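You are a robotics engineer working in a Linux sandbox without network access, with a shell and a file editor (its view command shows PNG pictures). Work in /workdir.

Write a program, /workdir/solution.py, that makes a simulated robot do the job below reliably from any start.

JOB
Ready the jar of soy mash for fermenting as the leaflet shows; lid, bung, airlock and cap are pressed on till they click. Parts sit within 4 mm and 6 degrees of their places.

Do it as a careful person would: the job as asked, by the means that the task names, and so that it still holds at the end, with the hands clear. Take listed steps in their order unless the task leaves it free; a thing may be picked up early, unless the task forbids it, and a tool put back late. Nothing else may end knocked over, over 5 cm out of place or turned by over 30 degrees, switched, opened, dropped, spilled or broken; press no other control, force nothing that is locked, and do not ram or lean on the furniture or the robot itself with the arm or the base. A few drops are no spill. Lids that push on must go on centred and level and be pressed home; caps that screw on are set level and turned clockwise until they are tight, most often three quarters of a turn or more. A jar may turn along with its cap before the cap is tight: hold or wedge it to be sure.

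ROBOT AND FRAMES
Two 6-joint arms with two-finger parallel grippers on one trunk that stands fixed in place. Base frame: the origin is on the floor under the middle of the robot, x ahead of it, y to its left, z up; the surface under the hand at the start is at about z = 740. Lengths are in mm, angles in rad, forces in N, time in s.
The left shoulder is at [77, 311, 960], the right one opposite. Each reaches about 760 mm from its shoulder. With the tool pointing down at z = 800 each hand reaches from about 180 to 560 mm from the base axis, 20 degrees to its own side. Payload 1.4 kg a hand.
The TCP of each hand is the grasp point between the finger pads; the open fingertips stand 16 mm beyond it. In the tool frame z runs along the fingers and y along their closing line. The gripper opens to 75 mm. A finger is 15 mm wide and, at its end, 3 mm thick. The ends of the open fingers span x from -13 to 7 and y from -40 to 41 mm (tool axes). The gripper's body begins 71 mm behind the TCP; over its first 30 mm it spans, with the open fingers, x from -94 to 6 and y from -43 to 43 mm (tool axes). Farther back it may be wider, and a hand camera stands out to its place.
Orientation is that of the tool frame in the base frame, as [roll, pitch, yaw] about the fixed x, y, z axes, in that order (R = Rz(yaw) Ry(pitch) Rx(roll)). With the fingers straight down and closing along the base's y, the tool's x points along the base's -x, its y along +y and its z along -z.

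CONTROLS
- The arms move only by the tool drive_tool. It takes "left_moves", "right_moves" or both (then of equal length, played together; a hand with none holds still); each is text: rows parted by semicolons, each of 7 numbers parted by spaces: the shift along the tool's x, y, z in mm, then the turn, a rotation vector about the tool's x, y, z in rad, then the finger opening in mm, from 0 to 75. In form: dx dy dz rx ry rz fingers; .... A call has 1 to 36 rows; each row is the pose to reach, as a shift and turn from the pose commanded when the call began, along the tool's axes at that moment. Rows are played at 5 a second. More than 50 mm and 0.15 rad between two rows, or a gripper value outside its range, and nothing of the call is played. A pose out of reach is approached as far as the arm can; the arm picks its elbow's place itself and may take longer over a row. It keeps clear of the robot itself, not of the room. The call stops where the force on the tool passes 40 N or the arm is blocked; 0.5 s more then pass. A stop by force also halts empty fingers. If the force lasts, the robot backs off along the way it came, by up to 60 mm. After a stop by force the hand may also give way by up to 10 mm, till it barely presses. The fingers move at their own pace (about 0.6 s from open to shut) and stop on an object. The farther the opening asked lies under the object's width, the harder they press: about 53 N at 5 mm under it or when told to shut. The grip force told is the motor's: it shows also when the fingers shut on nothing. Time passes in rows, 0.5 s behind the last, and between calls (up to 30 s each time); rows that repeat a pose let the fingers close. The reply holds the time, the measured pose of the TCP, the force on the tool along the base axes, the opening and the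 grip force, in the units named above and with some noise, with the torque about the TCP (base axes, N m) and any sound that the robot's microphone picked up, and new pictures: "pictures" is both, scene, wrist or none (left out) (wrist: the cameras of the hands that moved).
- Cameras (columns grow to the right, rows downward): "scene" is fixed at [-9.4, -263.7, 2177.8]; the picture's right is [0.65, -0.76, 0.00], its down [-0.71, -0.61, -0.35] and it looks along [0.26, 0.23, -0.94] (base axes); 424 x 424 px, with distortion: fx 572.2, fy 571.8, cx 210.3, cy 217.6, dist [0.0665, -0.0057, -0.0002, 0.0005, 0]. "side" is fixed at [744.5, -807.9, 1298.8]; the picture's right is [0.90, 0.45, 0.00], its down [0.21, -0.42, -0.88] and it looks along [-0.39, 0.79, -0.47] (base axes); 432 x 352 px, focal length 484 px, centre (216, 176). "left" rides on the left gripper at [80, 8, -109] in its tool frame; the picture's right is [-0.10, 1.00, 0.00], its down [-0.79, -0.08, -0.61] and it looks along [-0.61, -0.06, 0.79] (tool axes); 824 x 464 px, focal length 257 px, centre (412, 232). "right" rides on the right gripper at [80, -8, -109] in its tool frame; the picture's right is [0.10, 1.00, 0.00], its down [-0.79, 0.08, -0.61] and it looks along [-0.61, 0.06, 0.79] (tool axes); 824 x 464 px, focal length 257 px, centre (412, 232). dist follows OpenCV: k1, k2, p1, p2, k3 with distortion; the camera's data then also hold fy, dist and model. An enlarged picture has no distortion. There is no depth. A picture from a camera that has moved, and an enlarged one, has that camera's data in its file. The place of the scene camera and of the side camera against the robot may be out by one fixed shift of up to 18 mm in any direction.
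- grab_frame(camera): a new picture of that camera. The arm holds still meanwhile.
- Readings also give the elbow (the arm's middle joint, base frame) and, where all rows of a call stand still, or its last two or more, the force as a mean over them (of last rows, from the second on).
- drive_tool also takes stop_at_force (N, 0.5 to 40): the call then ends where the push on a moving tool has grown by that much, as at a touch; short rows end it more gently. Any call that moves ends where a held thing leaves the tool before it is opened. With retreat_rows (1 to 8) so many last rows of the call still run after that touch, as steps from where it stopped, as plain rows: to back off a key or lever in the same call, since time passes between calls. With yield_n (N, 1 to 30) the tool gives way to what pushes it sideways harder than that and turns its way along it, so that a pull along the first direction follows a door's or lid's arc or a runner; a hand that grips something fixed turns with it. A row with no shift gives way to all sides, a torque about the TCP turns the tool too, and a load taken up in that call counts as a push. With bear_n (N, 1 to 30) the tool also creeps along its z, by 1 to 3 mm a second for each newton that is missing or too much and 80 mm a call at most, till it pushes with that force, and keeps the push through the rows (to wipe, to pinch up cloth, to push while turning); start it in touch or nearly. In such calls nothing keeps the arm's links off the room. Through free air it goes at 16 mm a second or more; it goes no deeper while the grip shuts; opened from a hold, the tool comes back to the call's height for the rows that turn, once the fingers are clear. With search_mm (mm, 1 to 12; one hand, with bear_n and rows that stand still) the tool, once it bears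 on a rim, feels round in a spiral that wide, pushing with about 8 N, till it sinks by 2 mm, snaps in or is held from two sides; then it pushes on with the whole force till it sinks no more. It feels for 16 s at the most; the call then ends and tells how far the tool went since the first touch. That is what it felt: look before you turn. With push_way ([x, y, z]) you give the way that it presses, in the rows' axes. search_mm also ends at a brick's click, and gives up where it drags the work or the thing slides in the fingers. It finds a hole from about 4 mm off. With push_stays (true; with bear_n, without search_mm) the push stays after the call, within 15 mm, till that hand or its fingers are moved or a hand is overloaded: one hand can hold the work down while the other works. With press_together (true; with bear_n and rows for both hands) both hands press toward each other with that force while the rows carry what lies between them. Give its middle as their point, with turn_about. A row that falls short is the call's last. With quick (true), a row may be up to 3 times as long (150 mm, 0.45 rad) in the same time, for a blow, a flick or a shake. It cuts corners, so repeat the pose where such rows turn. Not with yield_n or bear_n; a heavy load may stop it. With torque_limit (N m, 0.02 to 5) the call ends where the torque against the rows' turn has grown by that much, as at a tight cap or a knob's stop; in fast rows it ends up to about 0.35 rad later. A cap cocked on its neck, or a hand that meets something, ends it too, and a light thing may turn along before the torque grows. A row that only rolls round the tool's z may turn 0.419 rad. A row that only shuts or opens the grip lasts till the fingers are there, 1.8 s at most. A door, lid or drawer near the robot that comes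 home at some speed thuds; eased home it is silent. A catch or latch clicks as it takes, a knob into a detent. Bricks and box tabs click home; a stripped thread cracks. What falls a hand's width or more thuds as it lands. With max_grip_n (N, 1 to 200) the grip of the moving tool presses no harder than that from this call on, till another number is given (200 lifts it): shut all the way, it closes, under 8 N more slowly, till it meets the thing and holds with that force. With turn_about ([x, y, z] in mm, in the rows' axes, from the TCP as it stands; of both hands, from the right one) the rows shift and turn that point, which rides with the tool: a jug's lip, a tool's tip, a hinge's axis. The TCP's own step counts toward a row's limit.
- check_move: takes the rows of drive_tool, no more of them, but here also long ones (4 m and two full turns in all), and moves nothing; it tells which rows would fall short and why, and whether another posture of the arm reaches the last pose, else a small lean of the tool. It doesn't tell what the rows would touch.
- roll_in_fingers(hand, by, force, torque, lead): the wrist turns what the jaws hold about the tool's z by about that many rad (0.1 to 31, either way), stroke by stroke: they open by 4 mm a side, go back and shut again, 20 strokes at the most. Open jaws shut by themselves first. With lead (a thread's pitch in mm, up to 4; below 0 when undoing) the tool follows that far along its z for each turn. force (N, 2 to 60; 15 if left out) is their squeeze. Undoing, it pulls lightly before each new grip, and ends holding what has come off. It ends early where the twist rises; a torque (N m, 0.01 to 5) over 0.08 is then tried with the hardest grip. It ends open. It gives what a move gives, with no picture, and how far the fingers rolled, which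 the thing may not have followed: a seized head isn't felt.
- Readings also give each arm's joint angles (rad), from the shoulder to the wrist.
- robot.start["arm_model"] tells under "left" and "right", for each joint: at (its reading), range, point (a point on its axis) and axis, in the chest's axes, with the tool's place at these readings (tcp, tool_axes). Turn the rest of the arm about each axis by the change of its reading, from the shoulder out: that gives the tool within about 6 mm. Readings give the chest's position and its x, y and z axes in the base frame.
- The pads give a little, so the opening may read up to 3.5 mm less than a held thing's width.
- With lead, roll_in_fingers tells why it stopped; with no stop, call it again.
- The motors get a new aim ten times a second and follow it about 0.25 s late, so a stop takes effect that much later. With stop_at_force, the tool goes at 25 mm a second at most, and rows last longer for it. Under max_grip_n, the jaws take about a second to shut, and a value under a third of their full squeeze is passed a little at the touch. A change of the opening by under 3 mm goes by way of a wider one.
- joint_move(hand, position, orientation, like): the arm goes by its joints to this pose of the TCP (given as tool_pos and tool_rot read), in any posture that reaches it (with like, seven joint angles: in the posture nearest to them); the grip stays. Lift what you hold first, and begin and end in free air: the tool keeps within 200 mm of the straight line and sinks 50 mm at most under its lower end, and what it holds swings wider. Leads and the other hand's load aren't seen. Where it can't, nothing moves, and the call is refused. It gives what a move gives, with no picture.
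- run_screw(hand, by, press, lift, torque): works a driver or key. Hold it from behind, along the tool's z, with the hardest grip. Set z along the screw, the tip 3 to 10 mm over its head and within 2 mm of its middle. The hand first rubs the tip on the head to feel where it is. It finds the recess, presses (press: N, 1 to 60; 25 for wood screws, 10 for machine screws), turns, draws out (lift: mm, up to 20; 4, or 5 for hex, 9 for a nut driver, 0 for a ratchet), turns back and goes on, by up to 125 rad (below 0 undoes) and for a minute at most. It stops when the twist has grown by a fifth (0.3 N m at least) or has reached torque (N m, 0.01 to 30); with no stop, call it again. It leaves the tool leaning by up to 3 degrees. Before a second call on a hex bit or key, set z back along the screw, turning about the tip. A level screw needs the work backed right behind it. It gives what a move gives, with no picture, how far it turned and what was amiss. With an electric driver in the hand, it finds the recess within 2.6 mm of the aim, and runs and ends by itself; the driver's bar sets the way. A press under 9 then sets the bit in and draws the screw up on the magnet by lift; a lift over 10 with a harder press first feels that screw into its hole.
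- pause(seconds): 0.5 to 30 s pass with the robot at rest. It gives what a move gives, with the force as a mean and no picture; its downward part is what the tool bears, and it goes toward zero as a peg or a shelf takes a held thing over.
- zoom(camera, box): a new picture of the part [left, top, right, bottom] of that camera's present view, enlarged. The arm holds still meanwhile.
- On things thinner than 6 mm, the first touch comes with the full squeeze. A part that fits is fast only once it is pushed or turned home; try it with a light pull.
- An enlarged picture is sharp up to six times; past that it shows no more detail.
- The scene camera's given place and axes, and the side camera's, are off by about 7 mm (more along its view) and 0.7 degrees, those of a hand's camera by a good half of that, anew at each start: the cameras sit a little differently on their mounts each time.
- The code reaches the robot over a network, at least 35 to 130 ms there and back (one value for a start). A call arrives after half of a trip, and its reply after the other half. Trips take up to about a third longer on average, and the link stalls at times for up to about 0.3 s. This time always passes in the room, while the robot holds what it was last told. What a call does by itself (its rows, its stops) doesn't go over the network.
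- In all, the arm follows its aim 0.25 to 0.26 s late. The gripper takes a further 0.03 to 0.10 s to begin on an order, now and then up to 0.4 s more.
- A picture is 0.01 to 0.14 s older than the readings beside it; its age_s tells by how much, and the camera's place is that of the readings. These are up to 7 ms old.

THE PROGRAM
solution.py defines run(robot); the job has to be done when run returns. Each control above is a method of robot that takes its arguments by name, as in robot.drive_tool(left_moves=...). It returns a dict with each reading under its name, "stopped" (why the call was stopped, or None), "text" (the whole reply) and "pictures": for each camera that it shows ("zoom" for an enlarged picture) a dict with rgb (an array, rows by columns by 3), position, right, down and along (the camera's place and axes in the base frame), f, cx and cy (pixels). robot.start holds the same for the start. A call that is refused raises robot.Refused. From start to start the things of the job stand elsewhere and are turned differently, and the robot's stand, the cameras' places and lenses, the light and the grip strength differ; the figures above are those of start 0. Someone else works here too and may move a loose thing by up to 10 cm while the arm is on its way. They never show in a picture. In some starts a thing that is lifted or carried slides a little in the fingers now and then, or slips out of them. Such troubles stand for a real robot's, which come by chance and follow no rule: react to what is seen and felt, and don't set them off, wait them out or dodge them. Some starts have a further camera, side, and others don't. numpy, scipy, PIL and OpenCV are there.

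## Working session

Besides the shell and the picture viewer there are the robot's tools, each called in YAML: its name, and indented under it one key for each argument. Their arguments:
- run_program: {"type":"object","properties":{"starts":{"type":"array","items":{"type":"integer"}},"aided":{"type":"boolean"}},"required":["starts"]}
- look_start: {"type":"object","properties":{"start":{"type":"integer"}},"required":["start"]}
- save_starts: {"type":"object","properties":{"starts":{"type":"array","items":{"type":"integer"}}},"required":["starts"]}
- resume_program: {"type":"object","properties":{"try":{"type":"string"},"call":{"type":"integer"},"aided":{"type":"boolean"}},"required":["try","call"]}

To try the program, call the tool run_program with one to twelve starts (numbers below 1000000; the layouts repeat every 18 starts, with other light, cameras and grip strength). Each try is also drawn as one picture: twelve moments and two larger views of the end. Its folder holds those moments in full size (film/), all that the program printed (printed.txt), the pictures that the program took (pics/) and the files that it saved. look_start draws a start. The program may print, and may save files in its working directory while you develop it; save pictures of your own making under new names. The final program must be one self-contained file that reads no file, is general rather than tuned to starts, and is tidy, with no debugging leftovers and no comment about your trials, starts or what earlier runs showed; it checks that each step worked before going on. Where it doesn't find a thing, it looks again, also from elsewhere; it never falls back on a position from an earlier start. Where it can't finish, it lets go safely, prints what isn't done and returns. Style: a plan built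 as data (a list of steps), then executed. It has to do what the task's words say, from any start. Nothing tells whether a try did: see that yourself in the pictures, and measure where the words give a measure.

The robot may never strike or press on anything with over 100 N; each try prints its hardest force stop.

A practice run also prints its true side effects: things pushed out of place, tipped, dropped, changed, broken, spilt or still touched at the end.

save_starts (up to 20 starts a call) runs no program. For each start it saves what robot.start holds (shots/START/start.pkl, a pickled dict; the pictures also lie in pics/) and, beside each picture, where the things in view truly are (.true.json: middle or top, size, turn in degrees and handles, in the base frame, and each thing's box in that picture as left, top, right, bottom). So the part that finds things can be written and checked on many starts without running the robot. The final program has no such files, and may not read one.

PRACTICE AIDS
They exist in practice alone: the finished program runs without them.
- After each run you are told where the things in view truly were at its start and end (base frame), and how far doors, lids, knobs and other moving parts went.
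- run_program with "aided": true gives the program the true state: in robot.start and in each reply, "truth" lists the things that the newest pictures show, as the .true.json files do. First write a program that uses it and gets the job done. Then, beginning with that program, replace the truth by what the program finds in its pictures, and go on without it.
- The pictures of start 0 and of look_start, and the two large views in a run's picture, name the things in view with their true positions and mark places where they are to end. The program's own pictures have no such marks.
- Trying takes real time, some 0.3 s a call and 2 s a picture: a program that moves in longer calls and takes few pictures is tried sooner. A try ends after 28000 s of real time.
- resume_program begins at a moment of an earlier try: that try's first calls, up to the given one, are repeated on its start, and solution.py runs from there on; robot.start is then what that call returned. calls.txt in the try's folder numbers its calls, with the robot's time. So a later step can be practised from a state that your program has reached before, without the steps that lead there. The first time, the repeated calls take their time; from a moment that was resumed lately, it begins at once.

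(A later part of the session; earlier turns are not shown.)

```bash
cd /workdir; cat src/25_shapes.py src/30_cameras.py src/35_world.py src/40_survey.py
```

```text
# ---------------------------------------------------------------------------------- the things and the plan

def tube(inner, outer, low, high):
    return [(inner, low), (outer, low), (outer, high), (inner, high)]


@dataclass
class Colour:
    """A colour against the table's: the logarithms of red to green, blue to green and brightness."""

    mean: tuple
    spread: tuple

    def likeness(self, tints):
        return (1 / (1 + (((tints - np.float32(self.mean)) / np.float32(self.spread)) ** 2).sum(-1) ** 2))


@dataclass
class Site:
    """Where the fingers take a part: at a height on its axis, or so far aside of it; and how wide it is there."""

    height: float
    width: float
    aside: float = 0.0
    cost: float = 0.0


@dataclass(eq=False)
class Thing:
    """A thing on the table; rests lists the tilts, in degrees, at which it can lie there."""

    name: str
    shape: Shape
    colour: Colour
    weight: float = 0.0
    sites: tuple = ()
    rests: tuple = (0,)
    clear: bool = False


@dataclass
class Step:
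    """Puts a part on the axis of its base. The heights are those of the part's foot over the base's foot."""

    part: Thing
    base: Thing
    entry: float  # where it could first touch
    seat: float  # where it is home
    slide: float = 0.0  # how far above its seat it may be let go
    span: float = None  # for a part that clicks home: the opening of the fingers that press on it

    @property
    def clicks(self):
        return self.span is not None

    def __str__(self):
        return f"fit the {self.part.name} to the {self.base.name}"

    @property
    def depth(self):
        """How far the part must be led in."""
        return self.entry - self.seat - self.slide


CLOTH = Colour((0, 0, -0.05), (0.06, 0.06, 0.6))
WOOD = Colour((0.19, -0.14, 0.15), (0.14, 0.12, 0.4))
WHITE = Colour((0.14, 0.08, 0.3), (0.09, 0.09, 0.35))
BROWN = Colour((0.5, -0.35, -0.6), (0.3, 0.25, 0.5))
GREY = Colour((0.155, 0.025, -0.03), (0.07, 0.06, 0.3))

JAR = Thing("jar", Shape(tube(53.2, 54, 63, 73), tube(0, 49.7, 4.5, 67.5)), Colour((0.38, -0.13, -0.4), (0.3, 0.25, 0.5)))
GLASS = Shape([(0, 0), (54, 0), (54, 100.5), (46.5, 100.5), (46.5, 120), (43, 120), (43, 67.5), (0, 67.5)])
TOWER = Shape(tube(0, 30, -70, 22))  # the room left round the capped airlock, which a light knock unlatches
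SLEEVE = Thing("sleeve", Shape(tube(2.8, 8, 10, 75.5)), Colour((0.1, 0.05, 0.1), (0.15, 0.12, 0.6)))
SLEEVE_OFFSET = 79.2
LOW_POST = Thing("low post", Shape(tube(5, 12, 0, 20)), BROWN)
HIGH_POST = Thing("high post", Shape(tube(3, 10, 0, 40)), BROWN)
PLATE = Thing("pressing plate", Shape([(0, 0), (39.5, 0), (41.5, 2), (41.5, 5), (6, 5), (6, 46), (5, 47), (0, 47)]),
              WHITE, 0.36, (Site(39, 12),), (0, 131))
WEIGHTS = [Thing(name, Shape([(6.9, 0), (27, 0), (27, 16), (7.9, 16), (6.9, 15)]), GREY, 0.77, (Site(15, 54),))
           for name in ("first weight", "second weight")]
RING = Thing("sealing ring", Shape([(49, 0), (53.8, 0), (53.8, 9), (48, 9), (48, 1)]),
             Colour((0.75, -0.53, -0.4), (0.3, 0.22, 0.5)), 0.2, (Site(11.5, 6, 51), Site(11.5, 6, -51)))
LID = Thing("lid", Shape([(10.3, 10), (47.5, 10), (47.5, 0), (52.5, 0), (52.5, 14), (25, 14), (25, 30), (11.1, 30), (10.3, 29.2)]),
            WHITE, 0.85, (Site(25, 50),))
BUNG = Thing("bung", Shape([(4.9, 0), (9.2, 0), (10, 0.8), (10, 11), (15, 11), (15, 22), (5.5, 22), (4.9, 21.4)]),
             Colour((0.14, 0.08, -1.4), (0.15, 0.15, 0.7)), 0.1, (Site(21.5, 30), Site(17, 30, cost=1)), (0, 90, 180))
AIRLOCK = Thing("airlock", Shape([(0, 0), (3.35, 0), (4.55, 1.2), (4.55, 20.6), (17, 20.6), (17, 66), (14, 66), (14, 24), (0, 24)]),
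                Colour((0.07, 0.09, -0.08), (0.09, 0.07, 0.35)), 0.18, (Site(50, 34), Site(42, 34, cost=1)), (0, 90, 180), clear=True)
FLOAT = Thing("float", Shape([(0, 0), (11, 0), (11, 27), (10, 28), (0, 28)]),
              Colour((-0.55, -0.4, -0.1), (0.38, 0.25, 0.6)), 0.05, (Site(25, 22), Site(17, 22, cost=1)), (0, 90))
CAP = Thing("cap", Shape([(0, 10), (17.5, 10), (17.5, 0), (21, 0), (21, 13), (20, 14), (0, 14)]),
            Colour((1.15, -0.08, -0.9), (0.55, 0.25, 0.7)), 0.1, (Site(11.5, 42), Site(7, 42, cost=1)), (0, 90, 180))
THERMOMETER = Thing("thermometer", Shape([(0, 0), (1, 0), (2.5, 3.5), (2.5, 54), (15, 54), (16, 55), (16, 66.2), (15, 67.2), (0, 67.2)]),
                    Colour((0.14, 0.05, -0.1), (0.09, 0.1, 0.9)), 0.25, (Site(60.5, 32), Site(40, 5, cost=2), Site(28, 5, cost=3)), (76, 90, 180))

PLAN = [
    Step(PLATE, JAR, entry=120, seat=65.5, slide=8),
    Step(WEIGHTS[0], PLATE, entry=47, seat=5, slide=28),
    Step(WEIGHTS[1], PLATE, entry=47, seat=21, slide=16),
    Step(RING, JAR, entry=120, seat=100.5, slide=19),
    Step(LID, JAR, entry=120, seat=110, slide=2, span=30),
    Step(BUNG, LID, entry=30, seat=20, slide=4, span=16),
    Step(AIRLOCK, BUNG, entry=22, seat=2, slide=8, span=28),
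    Step(FLOAT, AIRLOCK, entry=66, seat=30, slide=30),
    Step(CAP, AIRLOCK, entry=66, seat=56, slide=5, span=0),
    Step(THERMOMETER, SLEEVE, entry=75.5, seat=21.5, slide=36),
]
# ---------------------------------------------------------------------------------- calibration

def stated_pose(picture):
    axes = np.transpose([picture["right"], picture["down"], picture["along"]])
    return Pose(picture["position"], Rotation.from_matrix(axes).as_matrix())


class FixedRig:
    """A fixed camera. Its unknowns are a shift and a turn against its stated pose."""

    UNSTEADINESS = np.r_[[0.3] * 3, [0.02 * DEGREE] * 3]

    def __init__(self, picture):
        self.stated = stated_pose(picture)
        self.usual = np.zeros(6)
        self.spread = np.r_[[12.0] * 3, [0.6 * DEGREE] * 3]
        self.values = self.usual.copy()

    def camera(self, _posture):
        """The camera's true pose, and how that changes with the unknowns."""
        return self.stated.moved(self.values[:3], self.values[3:]), np.eye(6)


class ArmRig:
    """An arm with its camera. Its unknowns are each joint's zero, sag and play, and the camera's seat.

    A posture is a pair: the joint angles as read, and the way (+1 or -1) that each joint moved last.
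    """

    UNSTEADINESS = np.r_[[0.7] * 3, [0.25 * DEGREE] * 3]

    def __init__(self, start, side):
        self.chain = Chain(start, side)
        tool = Pose(start[side + "_tool_pos"], Rotation.from_euler("xyz", start[side + "_tool_rot"]).as_matrix())
        self.rough_seat = tool.inverse() * stated_pose(start["pictures"][side])
        zero, zero_spread = np.zeros(6), np.array([0.5, 0.4, 0.4, 2.2, 2.2, 2.2]) * DEGREE
        sag, sag_spread = np.array([0, 1.2, 1.2, 2, 2, 0]) * 1e-5, np.array([0.01, 0.6, 0.6, 2, 2, 0.01]) * 1e-5
        play, play_spread = np.array([2, 0, 0, 0, 0, 0]) * 1e-3, np.array([1, 0.5, 0.5, 1, 1.5, 1.5]) * 1e-3
        self.usual = np.r_[zero, sag, play, np.zeros(6)]
        self.spread = np.r_[zero_spread, sag_spread, play_spread, [0.5] * 3, [0.3 * DEGREE] * 3]
        self.values = self.usual.copy()

    @property
    def seat(self):
        return Pose(self.values[18:21], turn(self.values[21:])) * self.rough_seat

    def errors(self, joints, ways):
        """The matrix that takes zeros, sags and plays to what the joints truly have beyond their readings."""
        levers = -self.chain.forward(joints)[1][2]
        return np.hstack([np.eye(6), np.diag(levers), -np.diag(ways)])

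    def true_joints(self, joints, ways):
        return joints + self.errors(joints, ways) @ self.values[:18]

    def read_joints(self, true_joints, ways):
        guess = true_joints - self.values[:6]
        return true_joints - self.errors(guess, ways) @ self.values[:18]

    def camera(self, posture):
        """The camera's true pose, and how that changes with the unknowns."""
        errors = self.errors(*posture)
        tool, jacobian = self.chain.forward(posture[0] + errors @ self.values[:18])
        camera = tool * self.seat
        effect = np.hstack([jacobian @ errors, np.kron(np.eye(2), tool.rotation)])
        effect[:3] -= skew(camera.position - tool.position) @ effect[3:]
        return camera, effect
class Landmark:
    """A body at rest, with what was believed of its pose before any picture measured it."""

    def __init__(self, pose, sideways=20.0, height=5.0, tilt=0.3):
        self.pose = self.belief = pose
        self.spread = np.array([sideways, sideways, height, tilt, tilt, tilt])


class Calibration:
    """Estimates the rigs' unknowns, each picture's own error and the landmarks' poses from all sightings."""

    def __init__(self, rigs):
        self.rigs, self.landmarks, self.sightings = rigs, [], {}
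        self.adjust()

    @staticmethod
    def sensitivity(camera, effect, landmark):
        """How a landmark's pose before a camera changes with the rig's, the picture's and its own unknowns."""
        lever = np.eye(6)
        lever[:3, 3:] = -skew(landmark.pose.position - camera.position)
        return np.hstack([-lever @ effect, -lever, np.eye(6)])

    def uncertainty(self, view, landmark):
        """The covariance of a landmark's pose as the camera of a view would see it."""
        owners = view.rig, view, landmark
        covariance = np.diag(np.concatenate([owner.spread for owner in owners]) ** 2)
        known = np.concatenate([[owner in self.slots] * len(owner.spread) for owner in owners])
        columns = np.concatenate([self.slots[owner] for owner in owners if owner in self.slots])
        covariance[np.ix_(known, known)] = self.covariance[np.ix_(columns, columns)]
        jacobian = self.sensitivity(*view.rig.camera(view.posture), landmark)
        return jacobian @ covariance @ jacobian.T

    def surprise(self, view, landmark, match):
        """The squared distance of a match from a landmark, in standard deviations."""
        error = misfit(landmark.pose, match.pose)
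        return error @ np.linalg.solve(self.uncertainty(view, landmark) + match.covariance, error)

    def add(self, view, landmark, match):
        if landmark not in self.landmarks:
            self.landmarks.append(landmark)
        to_camera = np.kron(np.eye(2), view.pose.rotation.T)
        whitening = np.linalg.inv(np.linalg.cholesky(to_camera @ match.covariance @ to_camera.T))
        self.sightings.setdefault(view, []).append((landmark, view.pose.inverse() * match.pose, whitening))

    def adjust(self):
        """Three Gauss-Newton steps, the later ones distrusting sightings that do not fit."""
        owners = [*self.rigs, *self.sightings, *self.landmarks]
        ends = np.cumsum([len(owner.spread) for owner in owners])
        self.slots = {owner: np.arange(end - len(owner.spread), end) for owner, end in zip(owners, ends)}
        spread = np.concatenate([owner.spread for owner in owners])
        for leniency in (1e4, 50.0, 20.0):
            pull = ([rig.usual - rig.values for rig in self.rigs] + [-view.values for view in self.sightings]
                    + [misfit(mark.pose, mark.belief) for mark in self.landmarks])
            normal, gradient = np.eye(len(spread)), np.concatenate(pull) / spread
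            for view, sightings in self.sightings.items():
                camera, effect = view.rig.camera(view.posture)
                camera = camera.moved(view.values[:3], view.values[3:])
                to_camera = np.kron(np.eye(2), camera.rotation.T)
                for landmark, seen, whitening in sightings:
                    columns = np.concatenate([self.slots[owner] for owner in (view.rig, view, landmark)])
                    error = whitening @ to_camera @ misfit(landmark.pose, camera * seen)
                    jacobian = whitening @ to_camera @ self.sensitivity(camera, effect, landmark) * spread[columns]
                    trust = 1 / (1 + error @ error / leniency)
                    normal[np.ix_(columns, columns)] += trust * jacobian.T @ jacobian
                    gradient[columns] += trust * jacobian.T @ error
            step = np.linalg.solve(normal, gradient) * spread
            for owner in [*self.rigs, *self.sightings]:
                owner.values = owner.values + step[self.slots[owner]]
            for landmark in self.landmarks:
                landmark.pose = landmark.pose.moved(*step[self.slots[landmark]].reshape(2, 3))
        self.covariance = np.linalg.inv(normal) * np.outer(spread, spread)
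        for view in self.sightings:
            view.pose = view.rig.camera(view.posture)[0].moved(view.values[:3], view.values[3:])
# ---------------------------------------------------------------------------------- the table from above

WORK_AREA = np.array([[170, -640], [780, -640], [780, 580], [300, 580]], float)
BOARD_TOP = TABLE + 10


def take_overview(robot, camera, rig, posture=None):
    """One sharp picture of the work area, pieced together from enlargements by a camera that looks down on it."""
    frame = View(robot.grab_frame(camera=camera)["pictures"][camera], rig, posture)
    corners = np.vstack([np.c_[WORK_AREA, np.full(4, TABLE + height)] for height in (0, 80)])
    outline = cv2.convexHull(np.clip(frame.project(corners)[0], 0, frame.size).astype(np.float32))
    low, high = outline.min((0, 1)), outline.max((0, 1))
    scale = frame.grain(corners.mean(0)) / 0.8
    tile = frame.size / scale
    counts = np.maximum(np.ceil((high - low - 0.06 * tile) / (0.94 * tile)).astype(int), 1)
    centre = (frame.centre + 0.5 - low) * scale
    mosaic = np.zeros((*((high - low) * scale).astype(int)[::-1], 3), np.uint8)
    for cell in itertools.product(*map(range, counts)):
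        middle = (low + high) / 2 + (cell - (counts - 1) / 2) * 0.94 * tile
        first = np.clip(middle - tile / 2, 0, frame.size - tile)
        square = (first + np.array([[0, 0], [1, 0], [1, 1], [0, 1]]) * tile).astype(np.float32)
        if cv2.intersectConvexConvex(outline, square)[0] < 0.03 * tile.prod():
            continue
        piece = robot.zoom(camera=camera, box=[round(float(v)) for v in (*first, *(first + tile))])["pictures"]["zoom"]
        seen = frame.rgb[int(first[1]):int(first[1] + tile[1]), int(first[0]):int(first[0] + tile[0])]
        shrunk = cv2.resize(piece["rgb"], seen.shape[1::-1], interpolation=cv2.INTER_AREA)
        gain = 0.8 * np.median((seen + 1.0) / (shrunk + 1.0), (0, 1))
        ratio = frame.focal * scale / piece["f"]
        shift = centre - 0.5 - ratio * (np.array([piece["cx"], piece["cy"]]) - 0.5)
        cv2.warpAffine(cv2.transform(piece["rgb"], np.diag(gain)), np.c_[np.eye(2) * ratio, shift], mosaic.shape[1::-1],
                       mosaic, cv2.INTER_CUBIC, cv2.BORDER_TRANSPARENT)
    return View({"rgb": mosaic, "f": frame.focal * scale, "cx": centre[0], "cy": centre[1]}, rig, posture)


def largest_patches(mask, least):
    """The pixels of each connected patch that has at least so many, largest first."""
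    _, labels, stats, _ = cv2.connectedComponentsWithStats(mask.astype(np.uint8))
    order = 1 + np.argsort(-stats[1:, cv2.CC_STAT_AREA])
    return [np.argwhere(labels == label)[:, ::-1] for label in order if stats[label, cv2.CC_STAT_AREA] >= least]


class Survey:
    """Searches an overview for things by colour and outline. What is found is struck from the search."""

    def __init__(self, view):
        self.view, self.wood, self.paper = view, [], []
        logs = np.log(cv2.GaussianBlur(view.rgb, (0, 0), 1).astype(np.float32) + 5)
        self.tints = np.dstack([logs[..., 0] - logs[..., 1], logs[..., 2] - logs[..., 1], logs[..., 1]])
        self.free = np.zeros(view.rgb.shape[:2], np.float32)
        self.paint(view.project(np.c_[WORK_AREA, np.full(4, TABLE)])[0], 1)
        self.grain = view.grain(np.r_[WORK_AREA.mean(0), TABLE])
        samples = self.tints[::8, ::8][self.free[::8, ::8] > 0]
        cloth = np.percentile(samples, [25, 50, 50], axis=0).diagonal()
        for _ in range(12):
            cloth = np.average(samples, 0, np.exp(-0.5 * length((samples - cloth) / [0.05, 0.05, 0.4]) ** 2))
        self.tints -= cloth
        self.ground = np.maximum(CLOTH.likeness(self.tints), WOOD.likeness(self.tints))
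        table = np.vstack(largest_patches(self.thick(CLOTH.likeness(self.tints) * self.free > 0.7, 15), 20000 / self.grain ** 2))
        self.free[:] = 0
        self.paint(table, 1)

    def paint(self, pixels, value):
        cv2.fillConvexPoly(self.free, cv2.convexHull(np.round(pixels).astype(np.int32)), value)

    def thick(self, mask, width):
        """The parts of a mask that are at least so many mm wide."""
        radius = width / 2 / self.grain
        core = cv2.distanceTransform(mask.astype(np.uint8), cv2.DIST_L2, 5) > radius
        return cv2.distanceTransform((~core).astype(np.uint8), cv2.DIST_L2, 5) <= radius + 1

    def strike(self, shape, pose):
        """Takes the place of a body from the search; a ring leaves its middle free."""
        pixels = self.view.project(pose.outward(shape.skin))[0].reshape(-1, 16, 2)
        for i in range(16):
            self.paint(pixels[:, [i - 1, i]].reshape(-1, 2), 0)

    def find_boards(self):
        wood = self.thick(~self.thick(WOOD.likeness(self.tints) * self.free < 0.4, 9), 16)
        self.wood = [cv2.convexHull(pixels.astype(np.float32))[:, 0] for pixels in largest_patches(wood, 20000 / self.grain ** 2)]

    def find_leaflet(self):
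        paper = self.thick(~self.thick(WHITE.likeness(self.tints) * self.free < 0.4, 4), 7)
        for pixels in largest_patches(paper, 8000 / self.grain ** 2):
            points = self.view.at_height(pixels, TABLE)
            if np.percentile(points[:, 0], 1) > 520 and np.ptp(points[:, 1]) > 200:
                self.paint(pixels, 0)
                self.paper = [pixels[::20]]
                return

    def boards(self):
        """The wooden boards, as (box, pose) pairs."""
        rectangles = [cv2.minAreaRect(self.view.at_height(pixels, BOARD_TOP)[:, :2].astype(np.float32)) for pixels in self.wood]
        return [(Box(*sides, 20), Pose([*middle, TABLE], turn(angle * DEGREE * UP)))
                for middle, sides, angle in rectangles if min(sides) > 120 and middle[0] < 680]

    def fixtures(self):
        """The boards, and the leaflet that leans back behind the jar, as (box, pose) pairs."""
        fixtures = self.boards()
        for pixels in self.paper:
            points = self.view.at_height(pixels, TABLE)
            front = np.percentile(points[:, 0], 1)
            across = points[points[:, 0] < front + 40, 1]
            foot = Pose([front, (across.min() + across.max()) / 2, TABLE], turn([0, 15 * DEGREE, 0]))
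            fixtures.append((Box(100, np.ptp(across), 280), foot * Pose([50, 0, 140])))
        return fixtures

    def floor(self, view, shape, pose):
        """The height of the ground under a body that a view shows at a pose, and whether that ground is level."""
        place = set_down(view, shape, pose, TABLE + 5).at(shape.middle)
        aside = min([board.distance(frame.inward(place) * [1, 1, 0]) for board, frame in self.boards()], default=0)
        return BOARD_TOP if aside < 0 else TABLE, aside <= -10 or aside > shape.radius + 8

    def landmark(self, view, shape, pose, lean):
        """A landmark for a body that a view shows at a pose, right to about a lean, set down on what lies under it."""
        floor, level = self.floor(view, shape, pose)
        if level and abs(pose.axis[2]) > np.cos(lean):
            return Landmark(set_down(view, shape, turned(shape, pose, UP * np.sign(pose.axis[2])), floor), 20, 0.5, 0.005)
        return Landmark(set_down(view, shape, pose, floor), 20, 4, 0.25)

    def likely_places(self, shape, likeness, count):
        """The pixels around which most of a colour lies, in a patch of a body's size with bare ground about it."""
        def blur(picture, reach):
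            return cv2.GaussianBlur(cv2.resize(picture, None, fx=0.25, fy=0.25, interpolation=cv2.INTER_AREA),
                                    (0, 0), reach / self.grain / 4)

        score = blur(likeness, 0.75 * shape.radius) * blur(self.ground, 1.5 * shape.size) ** 2
        return [4 * peak[::-1] + 1.5 for peak in highest_peaks(score, 7, count) if score[tuple(peak)] > 0.002]

    def mean_at(self, picture, pixels):
        columns, rows = np.clip(np.round(pixels), 0, self.view.size - 1).astype(int).T
        return picture[rows, columns].mean()

    def best_match(self, shape, likeness, ranked, lean, apart=True):
        """Refines the most promising poses, and keeps the one whose edges and colour agree best."""
        best, most = NO_MATCH, 0.15
        for pose in most_promising(ranked, 5):
            match = fit_edges(self.view, shape, pose, 10 + 70 * lean, lean)
            if match.quality < 0.4:
                continue
            inside = self.view.project(match.pose.outward(shape.filling))[0]
            _, rim, normals, _ = self.view.edges(shape, match.pose, 3)
            open_ground = np.maximum(*(self.mean_at(self.ground, rim + side * normals) for side in (4, -4))) if apart else 1
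            merit = match.quality * np.sqrt(self.mean_at(likeness, inside) * open_ground) * (1.15 if match.pose.tilt < 0.5 else 1)
            if merit > most:
                best, most = match, merit
        return best

    def search(self, shape, likeness, tilts, lean=0.3):
        """Finds a body that rests within a lean of one of the tilts, given how likely each pixel belongs to it."""
        likeness = (1 - self.ground) * likeness
        likeness *= self.free * np.where(self.thick(likeness > 0.2, 2.7 * shape.radius), 0.1, 1)
        ranked, floor = [], TABLE + 5
        for pixel in self.likely_places(shape, likeness, 6):
            place = self.view.at_height(pixel, floor + min(shape.middle, 1.2 * shape.radius))
            poses = [resting(shape, place, axis, floor) for axis in rest_axes(tilts, all_round(int(shape.size)))]
            ranked += slide_outlines(self.view, shape, poses, 0.8 * shape.size, likeness)
        return self.best_match(shape, likeness, ranked, lean)

    def search_sleeve(self, jar):
        """Finds the sleeve on its circle round the jar."""
        likeness = SLEEVE.colour.likeness(self.tints) * np.maximum(self.free, 0.5)
        poses = [Pose(jar.position + SLEEVE_OFFSET * heading(side)) for side in all_round(60)]
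        ranked = [slide_outlines(self.view, SLEEVE.shape, [pose], 4, likeness)[0] for pose in poses]
        return self.best_match(SLEEVE.shape, likeness, ranked, 0.02, apart=False)
```

```bash
cd /workdir; cat src/50_arm.py src/60_bench.py
```

```text
# ---------------------------------------------------------------------------------- arms

GRIP_POINT = np.array([1.0, 0.0, 10.0])
FINGERTIP = np.array([6.0, 0.0, 16.0])
PALM = Shape(tube(0, 65, 0, 200))
PALM_SEAT = Pose([-44, 0, -271])
CAMERA_HOUSING = Shape(tube(0, 22, 0, 28))
CAMERA_HOUSING_SEAT = Pose([85, 0, -131])
TRUNK = [(Box(326, 960, 236), Pose([0, 0, TABLE]))] + [
    (Shape(tube(0, 64, 0, 270)), Pose([x, y, TABLE])) for x, y in ((60, 300), (0, 0), (60, -300))]
ARM_THICKNESS = 112


def hand_cloud(opening):
    """Points all over a hand, in the tool's frame."""
    sections = [Fingers(opening).section(side, back) for side in (1, -1) for back in (0, 4, 8, 13, 19, 26, 35, 46, 60, 78)]
    fingers = [np.linspace(corners[:2], corners[2:], int(np.ptp(corners[:, 0]) / 9) + 2).reshape(-1, 3) for corners in sections]
    palm = itertools.product(np.linspace(-94, 8, 6), np.linspace(-58, 58, 7), (-71, -103, -135))
    camera = itertools.product((25, 48, 71, 99), (-20, 0, 20), (-103, -131))
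    wrist = itertools.product((-80, -8), (-40, 0, 40), (-170, -220, -270))
    return np.vstack([*fingers, *palm, *camera, *wrist])


HAND_SWEEP = np.vstack([hand_cloud(opening) for opening in (0, 38, 75)])
HAND = Cloud(HAND_SWEEP)


def hand_screens(tool):
    return [(PALM, tool * PALM_SEAT), (CAMERA_HOUSING, tool * CAMERA_HOUSING_SEAT)]


class Arm:
    """Moves one arm to true tool poses, making up for its calibration and its joints' friction."""

    STIFFNESS = np.array([80, 80, 80, 10, 10, 10]) * 1000.0
    FRICTION = np.array([4.5, 14, 10, 9, 7, 6]) * 1e-3
    LEVERS = np.array([500, 450, 400, 300, 250, 200])

    def __init__(self, robot, side):
        self.robot, self.side = robot, side
        self.rig = ArmRig(robot.start, side)
        self.chain = self.rig.chain
        self.ways = np.ones(6)
        self.kicks = np.tile(1.4 * self.FRICTION, (2, 1))
        self.opening = 75.0
        self.clicked, self.latches = False, 0
        self.load = self.load_seat = self.hold = None
        self.outward = 1 if side == "left" else -1
        self.parking = Pose([280, 450 * self.outward, 990], tool_rotation(0, 0))
        self.read(robot.start)
        self.command, self.adrift = self.reading, True

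    def anchor(self):
        """Commands the very pose that was last read, so that the rows to come have a known origin."""
        angles = Rotation.from_matrix(self.reading.rotation).as_euler("xyz")
        with contextlib.suppress(self.robot.Refused):
            reply = self.robot.joint_move(hand=self.side, position=self.reading.position.tolist(),
                                          orientation=angles.tolist(), like=np.insert(self.joints, 2, 0).tolist())
            self.command, self.adrift = self.reading, False
            self.read(reply)

    def read(self, reply):
        rotation = Rotation.from_euler("xyz", reply[self.side + "_tool_rot"]).as_matrix()
        self.reading = Pose(reply[self.side + "_tool_pos"], rotation)
        coarse = np.array(reply[self.side + "_joint angles"])[Chain.JOINTS]
        self.joints = self.chain.inverse(self.reading, coarse)[0]
        self.width = reply[self.side + "_gripper_width"]
        self.force = np.array(reply[self.side + "_wrist_force"])
        snaps = reply["text"].count("snap") + reply["text"].count("click")
        self.clicked |= snaps > 0
        self.latches += snaps - reply["text"].count("pop")

    @property
    def true_joints(self):
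        return self.rig.true_joints(self.joints, self.ways)

    @property
    def posture(self):
        return self.joints.copy(), self.ways.copy()

    @property
    def tool(self):
        return self.chain.forward(self.true_joints)[0]

    @property
    def cloud(self):
        """Points on the hand and its load, in the tool's frame."""
        if self.load is None:
            return hand_cloud(self.opening)
        return np.vstack([hand_cloud(self.width), self.load_seat.outward(self.load.shape.skin)])

    def elbow_room(self, joints, links):
        """The room that the arm would have at some joint angles, beside the links of the other."""
        return length(self.chain.links(joints)[:, None] - links).min() - ARM_THICKNESS

    def bearing(self, joints, point, force):
        """By how much the soft joints must be aimed past their places to lift a point of the tool with a force."""
        return self.chain.forward(joints, point)[1][2] * force / self.STIFFNESS

    def send(self, aims):
        """Plays the motors' aims, one a row, with the load's weight made up for and long steps divided."""
        if self.load:
            aims = [aim + self.bearing(aim, self.load_seat.at(self.load.shape.middle), self.load.weight) for aim in aims]
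        poses, commands = [], [self.chain.forward(self.chain.within(aim, 0.01))[0] for aim in aims]
        for before, after in zip([self.command] + commands, commands):
            step = before.step_to(after)
            count = int(max(length(step[:3]) / 48, length(step[3:]) / 0.14)) + 1
            poses += [before.toward(after, i / count) for i in range(1, count)] + [after]
        for first in range(0, len(poses), 36):
            batch = poses[first:first + 36]
            steps = [self.command.inverse() * pose for pose in batch]
            rows = [np.r_[step.position, turn_vector(step.rotation), self.opening] for step in steps]
            text = "; ".join(" ".join(f"{number:.5f}" for number in row) for row in rows)
            try:
                reply = self.robot.drive_tool(**{self.side + "_moves": text})
            except self.robot.Refused as refusal:
                raise Setback(f"the {self.side} arm refused a move: {refusal}") from refusal
            self.read(reply)
            if reply["stopped"] or "out of reach" in reply["text"]:
                self.command, self.adrift = self.reading, True
                raise Setback(f"the {self.side} arm did not get there ({reply['stopped'] or 'out of reach'})")
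            self.command = batch[-1]

    def follow(self, path):
        """Leads the joints through true angles, each aimed past its goal by its friction while it moves."""
        last, aims, lead = self.true_joints, [], np.zeros(6)
        for joints in path:
            moving = abs(joints - last) > 3e-3
            self.ways = np.where(moving, np.sign(joints - last), self.ways)
            last, lead = np.where(moving, joints, last), np.where(moving, self.ways * self.FRICTION, lead)
            aims.append(self.rig.read_joints(joints, self.ways) + lead)
        self.send(aims + [aims[-1], aims[-1] - lead])

    def reach(self, goal):
        """The true joint angles for a tool pose, or None if it lies beyond comfortable reach."""
        joints = self.chain.solve(goal)
        return joints if joints is not None and self.chain.spare(joints - self.rig.values[:6]).min() > 0.08 else None

    def nearest(self, goal, joints):
        """The true joint angles, within the limits, that come nearest to a tool pose."""
        zeros = self.rig.values[:6]
        return self.chain.within(self.chain.inverse(goal, joints)[0] - zeros, 0.04) + zeros

    def travel(self, stations):
        """Goes through some sets of joint angles, easing in and out of each."""
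        if self.adrift:
            self.anchor()
        path = []
        for start, end in zip([self.true_joints] + stations, stations):
            shares = np.linspace(0, 1, int(length((end - start) * self.LEVERS) / 25) + 3)[1:]
            path += [start + (end - start) * share ** 2 * (3 - 2 * share) for share in shares]
        self.follow(path)

    def glide(self, goal, pace=8.0):
        """Goes to a pose along a straight line."""
        tool, joints, path = self.tool, self.true_joints, []
        distance = length(tool.step_to(goal) * [1, 1, 1, 200, 200, 200])
        for share in np.linspace(0, 1, int(distance / pace) + 2)[1:]:
            joints = self.nearest(tool.toward(goal, share), joints)
            path.append(joints)
        self.follow(path)

    def settle(self, goal, point, tolerance=0.4):
        """Brings a point of the tool onto its goal, sideways exactly. The wrist alone makes the last steps."""
        for _ in range(12):
            tool, jacobian = self.chain.forward(self.true_joints, point)
            miss, step = (tool * Pose(point)).step_to(goal * Pose(point)), np.zeros(6)
            if length(miss[:2]) > 4 or length(miss[3:5]) > 1.8 * DEGREE:
                step = np.linalg.solve(jacobian, miss)
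            elif length(miss[:2]) > tolerance or not -3 < miss[2] < 1.5:
                step[[1, 3, 4]] = np.linalg.lstsq(jacobian[:3, [1, 3, 4]], miss[:3], rcond=0.05)[0]
                step *= abs(step) * length(jacobian[:3].T) > [0, 1.5, 0, 0.6 * tolerance, 0.6 * tolerance, 0]
            if not step.any():
                return
            self.kick(step)

    def kick(self, step):
        """Moves sticking joints a little, by a short pulse whose size is learnt."""
        before, which = self.joints, ((step > 0).astype(int), np.arange(6))
        self.send([before + step + np.sign(step) * self.kicks[which]] + [before + step] * 2)
        gone = self.joints - before
        self.ways = np.where(abs(gone) > 4e-3, np.sign(gone), self.ways)
        short = np.clip((step - gone) * np.sign(step), -0.005, 0.005)
        self.kicks[which] = np.clip(self.kicks[which] + short, 0, 4 * self.FRICTION)

    def dip(self, depth):
        """Lowers the tool by the shoulder alone, while the other joints stick."""
        angle = depth / -self.chain.forward(self.true_joints)[1][2, 1] + self.FRICTION[1]
        shares = np.linspace(0, 1, int(depth / 2) + 4)[1:]
        self.ways[1] = 1
        self.send([self.joints + np.eye(6)[1] * angle * share for share in shares])

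    def press(self, force):
        """Bears straight down with the fingertips, with a force that swells and fades."""
        push, slip = self.bearing(self.true_joints, FINGERTIP, -force), np.eye(6)[1] * self.FRICTION[1]
        swell = [self.joints + push * share + slip for share in np.linspace(0, 1.25, 11).clip(max=1)]
        fade = [self.joints + push * share - slip for share in np.linspace(0.8, -0.2, 6).clip(0)]
        self.send(swell + fade + [self.joints])

    def comes_loose(self):
        """Lifts the load a little, which is a light pull if it is fast, and tells whether it came along."""
        start = self.tool
        self.glide(start.moved(16 * UP), 4)
        return self.tool.position[2] > start.position[2] + 6

    def set_fingers(self, opening):
        self.opening = float(np.clip(opening, 0, 75))
        self.send([self.joints] * 2)

    def grips(self, site):
        """Shuts the fingers and tells whether they have something as wide as a site between them."""
        self.set_fingers(0)
        return max(site.width - 5, 0.8) < self.width < site.width + 2
# ---------------------------------------------------------------------------------- the bench

HOVER = 45
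SLACK = 12.0  # how far from its last place a loose thing is looked for
SURPRISING = 30.0  # the squared distance, in standard deviations, from which a match belies a landmark
TOUCHING = -1000  # added to the margin of a way that would touch something


def raised(tool, height=HOVER):
    """A tool pose, lifted in the plane between its jaws."""
    jaws = tool.rotation[:, 1]
    return tool.moved(height * unit(UP - jaws * jaws[2]))


def clearance(cloud, tools, obstacles):
    """For each tool pose, the room that a cloud of points has to spare; farther from the fingertips it needs more."""
    points = np.array([tool.outward(cloud) for tool in tools])
    gaps = points[..., 2] - TABLE
    for body, pose in obstacles:
        gaps = np.minimum(gaps, body.distance(pose.inward(points)))
    return (gaps - 1 - 0.05 * np.maximum(16 - cloud[:, 2], 0)).min(1)


def route_margin(tools, gaps):
    """How much more room a way has than is wanted, which grows with the distance from its ends."""
    places = np.array([tool.position for tool in tools])
    from_ends = length(places - places[[0, -1], None])
    wanted = gaps[[0, -1], None] + 0.15 * from_ends
    touches = (gaps < np.minimum(wanted[0], 0)) & (from_ends.min(0) > 12)
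    return (gaps - wanted.min(0).clip(max=25)).min() + TOUCHING * touches.any()


def zoom_box(view, points, margin):
    """The part of a picture that holds some points and a margin in mm, enlarged six times at the most."""
    pixels = view.project(points)[0].clip(0, view.size)
    low, high = pixels.min(0), pixels.max(0)
    half = np.clip(((high - low + 2 * margin / view.grain(points.mean(0))) / view.size).max(), 1 / 6, 1) * view.size / 2
    middle = np.clip((low + high) / 2, half, view.size - half)
    return [round(float(value)) for value in (*(middle - half), *(middle + half))]


def seats_after(steps):
    """The jar and the parts that some steps put on it, with the heights of their feet over the table."""
    seats = {JAR: 0.0}
    for step in steps:
        if step.base in seats:
            seats[step.part] = seats[step.base] + step.seat
    return seats


def stacked(seats):
    """The shape of some parts together."""
    return Shape(*[outline + [0, seat] for thing, seat in seats.items() if not thing.clear for outline in thing.shape.outlines])


class Bench:
    """Knows where everything is, looks with the cameras and moves the arms clear of it all."""

    SEARCH_ORDER = [LID, PLATE, RING, *WEIGHTS, CAP, FLOAT, BUNG, HIGH_POST, LOW_POST, AIRLOCK, THERMOMETER]

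    def __init__(self, robot):
        self.robot = robot
        self.arms = [Arm(robot, side) for side in ("left", "right")]
        self.scene = FixedRig(robot.start["pictures"]["scene"])
        self.calibration = Calibration([self.scene] + [arm.rig for arm in self.arms])
        self.overview, self.fixtures = None, []
        self.marks, self.done = {}, []
        self.tried, self.refuted = [], []  # tool poses used in this step; places where its part was not found

    def other(self, arm):
        return self.arms[self.arms[0] is arm]

    def pose(self, thing):
        for arm in self.arms:
            if arm.load is thing:
                return arm.tool * arm.load_seat
        return self.marks[thing].pose

    @property
    def assembly(self):
        return seats_after(self.done)

    @property
    def clicked(self):
        return any(arm.clicked for arm in self.arms)

    def forget_clicks(self):
        for arm in self.arms:
            arm.clicked = False

    def stand(self, thing, position, doubt=2.0):
        """Gives a thing a new landmark, upright and at a well known height."""
        self.marks[thing] = Landmark(Pose(position), doubt, 0.7, 0.007)

    def shift_assembly(self, leader, shift):
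        """Where the jar or a part on it was found to have moved, all the rest has gone along."""
        if leader in self.assembly and length(shift) > 4:
            for thing in [*self.assembly, SLEEVE]:
                if thing in self.marks and thing is not leader:
                    self.stand(thing, self.pose(thing).position + shift * [1, 1, 0], 4)

    def complete(self, step):
        self.stand(step.part, self.pose(step.part).position)
        self.done.append(step)
        self.tried, self.refuted = [], []
        self.forget_clicks()

    def obstacles(self, without=None):
        bulk = {JAR: GLASS, CAP: TOWER if CAP in self.assembly else CAP.shape}
        return TRUNK + self.fixtures + [(bulk.get(thing, thing.shape), self.pose(thing))
                                        for thing in self.marks if thing is not without]

    def screens(self, seen):
        """What can hide a thing. The sleeve is too faint to be measured through the glass."""
        return [(GLASS if (thing, seen) == (JAR, SLEEVE) else thing.shape, self.pose(thing))
                for thing in self.marks if thing is not seen and not thing.clear]

    def adjust(self):
        self.calibration.adjust()
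        self.fixtures = self.overview.fixtures()

    def survey(self):
        """Parks the arms and finds everything anew from above, except for the jar if that is still in its place."""
        self.park()
        self.overview = Survey(take_overview(self.robot, "scene", self.scene))
        self.overview.find_boards()
        kept = [arm.load for arm in self.arms] + [*self.assembly, SLEEVE] * self.jar_in_place()
        self.marks = {thing: mark for thing, mark in self.marks.items() if thing in kept}
        self.search(self.overview, self.refuted)

    def seek(self, thing):
        """Makes sure that a thing's place is known; if need be, the hands' cameras look down on the table for it."""
        for arm in self.arms:
            if thing not in self.marks and not arm.load:
                self.move(self.other(arm), self.other(arm).parking)
                self.move(arm, Pose([400, 200 * arm.outward, 985], tool_rotation(0, -25 * DEGREE)))
                survey = Survey(take_overview(self.robot, arm.side, arm.rig, arm.posture))
                survey.view.screens.append((Fingers(arm.width), arm.tool))
                self.search(survey, [])
        if thing not in self.marks:
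            raise Setback(f"the {thing.name} is not to be seen")

    def jar_in_place(self):
        if not self.assembly.keys() <= self.marks.keys():
            return False
        shapes = stacked(seats_after(self.done)), stacked(seats_after(PLAN[:len(self.done) + 1]))
        return any(match.quality > 0.55 for shape in shapes
                   for match in find_shape(self.overview.view, shape, self.pose(JAR), 5, 3, 0.01))

    def search(self, survey, refuted):
        """Finds the things whose places are not known in a picture from above."""
        for thing in self.marks:
            survey.strike(thing.shape, self.pose(thing))
        if JAR not in self.marks:
            self.find_loose(survey, LID, 0.8, refuted)  # first, as it looks much like the jar
            self.find_assembly(survey)
        if JAR in self.marks:
            survey.strike(GLASS, self.pose(JAR))
            self.find_sleeve(survey)
        for step in PLAN[len(self.done):][:1]:
            if step.base in self.marks:
                survey.strike(step.part.shape, Pose(self.pose(step.base).at(step.seat)))
        for thing in self.SEARCH_ORDER:
            if thing is RING:
                survey.find_leaflet()
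            self.find_loose(survey, thing, 0.4 if survey is self.overview else 0.6, refuted)
        self.adjust()

    def enter(self, survey, thing, shape, mark, match):
        self.marks[thing] = mark
        self.calibration.add(survey.view, mark, match)
        survey.strike(shape, match.pose)
        survey.view.screens.append((shape, mark.pose))

    def find_loose(self, survey, thing, least_quality, refuted):
        if thing in self.marks or thing in self.assembly:
            return
        match = survey.search(thing.shape, thing.colour.likeness(survey.tints), thing.rests)
        if match.quality >= least_quality:
            mark = self.overview.landmark(survey.view, thing.shape, match.pose, 25 * DEGREE)
            if all(length(mark.pose.at(thing.shape.middle) - place) > 12 for place in refuted):
                self.enter(survey, thing, thing.shape, mark, match)

    def find_assembly(self, survey):
        """Finds the jar with all that is on it."""
        shape = stacked(self.assembly)
        likeness = np.max([thing.colour.likeness(survey.tints) for thing in self.assembly if thing.shape.radius > 25], 0)
        match = survey.search(shape, likeness, [0], 0.02)
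        if match is not NO_MATCH:
            jar = Pose(set_down(survey.view, shape, turned(shape, match.pose, UP), TABLE + shape.corners[:, 1].min()).position)
            for thing, seat in self.assembly.items():
                self.stand(thing, jar.at(seat), 8)
            self.enter(survey, JAR, shape, Landmark(jar, 20, 0.5, 0.003), match)

    def find_sleeve(self, survey):
        jar = self.pose(JAR)
        match = NO_MATCH if SLEEVE in self.marks else survey.search_sleeve(jar)
        if match is not NO_MATCH:
            place = jar.position + SLEEVE_OFFSET * unit((match.pose.position - jar.position) * [1, 1, 0])
            self.enter(survey, SLEEVE, SLEEVE.shape, Landmark(Pose(place), 20, 0.5, 0.003), match)

    def frame(self, arm):
        """The geometry of the picture that a hand's camera would take now."""
        return View(self.robot.start["pictures"][arm.side], arm.rig, arm.posture)

    def photograph(self, arm, box):
        return View(self.robot.zoom(camera=arm.side, box=box)["pictures"]["zoom"], arm.rig, arm.posture)

    def calibrate(self):
        """Seats each hand's camera by its fingertips, and has it look over the table from several sides."""
        for arm in self.arms:
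            tips = arm.tool.outward(np.vstack([Fingers(arm.width).section(side, 0) for side in (1, -1)]))
            shift = find_fingertips(self.photograph(arm, zoom_box(self.frame(arm), tips, 20)), arm.tool, arm.width)
            if shift is not None:
                arm.rig.rough_seat = arm.rig.rough_seat.moved(shift @ arm.tool.rotation)
            for x, y, azimuth, pitch in (420, 330, 0, 12), (340, 260, 15, 30), (420, 170, -35, 28):
                self.move(arm, Pose([x, y * arm.outward, 940], tool_rotation(azimuth * arm.outward * DEGREE, pitch * DEGREE)))
                self.look(arm)
            self.move(arm, arm.parking)

    def look(self, arm, wanted=(), loose=False):
        """Measures all that a hand's camera shows around the wanted things; gives the quality of each sighting."""
        frame = self.frame(arm)
        box = [0, 0, *frame.size.tolist()]
        if wanted:
            doubt = max(self.calibration.uncertainty(frame, self.marks[thing]).diagonal()[:3].max() for thing in wanted) ** 0.5
            points = np.vstack([self.pose(thing).outward(thing.shape.skin) for thing in wanted])
            box = zoom_box(frame, points, 3 + 3 * doubt + SLACK * loose)
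        view = self.photograph(arm, box)
        hands = [(Fingers(hand.width), hand.tool) for hand in self.arms] + hand_screens(self.other(arm).tool)
        found = {}
        for thing in sorted(self.marks, key=lambda thing: (thing not in wanted, -thing.shape.size)):
            view.screens = hands + self.screens(thing)
            middle, skin = self.pose(thing).at(thing.shape.middle), self.pose(thing).outward(thing.shape.skin)
            if view.grain(middle) > thing.shape.size / 14 or view.shows(skin).mean() < (0.15 if thing in wanted else 0.5):
                continue
            match = self.sight_loose(view, thing) if loose and thing in wanted else self.sight(view, thing)
            if match.quality > (0.4 if thing in wanted else 0.55):
                self.calibration.add(view, self.marks[thing], match)
                found[thing] = match.quality
                if len(found) < 3 and not wanted:
                    self.adjust()
        view.rgb = None
        self.adjust()
        return found

    def matches(self, view, thing, slack=0.0):
        """The matches for a thing as far around its landmark as that is uncertain, and some slack more."""
        mark = self.marks[thing]
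        covariance, ray = self.calibration.uncertainty(view, mark), unit(mark.pose.position - view.pose.position)
        spread = np.sqrt(covariance.diagonal())
        return find_shape(view, thing.shape, mark.pose, min(3 * spread[:3].max() + slack, 45),
                          np.sqrt(ray @ covariance[:3, :3] @ ray) + slack / 4, np.median(spread[3:]) + slack / 400)

    def sight(self, view, thing):
        """The best match for a thing that agrees with its landmark."""
        rated = [(match, self.calibration.surprise(view, self.marks[thing], match)) for match in self.matches(view, thing)]
        rated = [(match.quality - surprise / 300, match) for match, surprise in rated if surprise < SURPRISING]
        return max(rated, key=lambda result: result[0], default=(0, NO_MATCH))[1]

    def sight_loose(self, view, thing):
        """The best match for a thing that may have shifted or tipped; if it has, it gets a new landmark."""
        mark, shape = self.marks[thing], thing.shape
        match = best_of(self.matches(view, thing, SLACK))
        grounded = shape.lowest(mark.pose)[2] < BOARD_TOP + 15
        if grounded and NO_MATCH.quality < match.quality < 0.8:
            match = best_of([match] + find_resting(view, shape, match.pose, thing.rests, self.overview.floor(view, shape, match.pose)[0]))
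        if match.quality < 0.6:
            return NO_MATCH
        if mark not in self.calibration.landmarks or self.calibration.surprise(view, mark, match) > SURPRISING:
            self.marks[thing] = (self.overview.landmark(view, shape, match.pose, 4 * DEGREE) if grounded
                                 else Landmark(match.pose, 20, 4, 0.25))
        return match

    def lift(self, arm, least):
        """Raises a hand straight up, until it and its load are clear of all things; an empty hand then opens."""
        tools = [raised(arm.tool, min(height, HOVER)).moved(UP * max(height - HOVER, 0)) for height in range(least, 140, 5)]
        tools = list(itertools.takewhile(lambda tool: arm.reach(tool) is not None, tools)) or tools[:1]
        gaps = clearance(arm.cloud if arm.load else HAND_SWEEP, tools, self.obstacles(without=arm.load))
        arm.glide(tools[np.argmax(gaps.clip(max=15))], 6)
        if not arm.load and arm.opening < 75:
            arm.set_fingers(75)

    def route(self, arm, goal, joints):
        """The margin and the stations of the lowest way to a pose that keeps an arm and its load well clear."""
        other, cloud = self.other(arm), arm.cloud
        surroundings, links = (self.obstacles(without=arm.load), [(HAND, other.tool)]), other.chain.links(other.true_joints)
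        best, most = None, -np.inf
        for detour, level in itertools.product(([], [arm.chain.solve(arm.parking)]), TABLE + np.arange(0, 360, 40)):
            up, over = (arm.nearest(pose.moved(UP * max(level - pose.position[2], 0)), near)
                        for pose, near in ((arm.tool, arm.true_joints), (goal, joints)))
            legs = list(itertools.pairwise([arm.true_joints, up, *detour, over, joints]))
            path = np.vstack([np.linspace(start, end, int(length((end - start) * arm.LEVERS) / 12) + 2) for start, end in legs])
            tools = [arm.chain.lay_out(between)[0] for between in path]
            gaps = [clearance(cloud, tools, obstacles) for obstacles in surroundings]
            gaps.append(np.array([arm.elbow_room(between, links) for between in path]))
            margin = min(route_margin(tools, some) for some in gaps)
            if margin > most + 1:
                best, most = [end for start, end in legs if abs(end - start).max() > 0.005], margin
            if most > -2:
                break
        return most, best

    def move(self, arm, goal, make_way=True):
        """Takes a hand to a pose; the other hand is parked if it is in the way."""
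        joints = arm.chain.solve(goal)
        if joints is None:
            raise Setback(f"the {arm.side} arm cannot reach that far")
        if abs(joints - arm.true_joints).max() < 0.025:
            return
        margin, stations = self.route(arm, goal, joints)
        if margin < TOUCHING / 2 and make_way:
            self.move(self.other(arm), self.other(arm).parking, make_way=False)
            margin, stations = self.route(arm, goal, joints)
        if margin < TOUCHING / 2 and goal is not arm.parking:
            raise Setback(f"the {arm.side} arm has no clear way")
        arm.travel(stations)

    def park(self):
        for arm in sorted(self.arms, key=lambda arm: -arm.tool.position[2]):
            self.move(arm, arm.parking)
```

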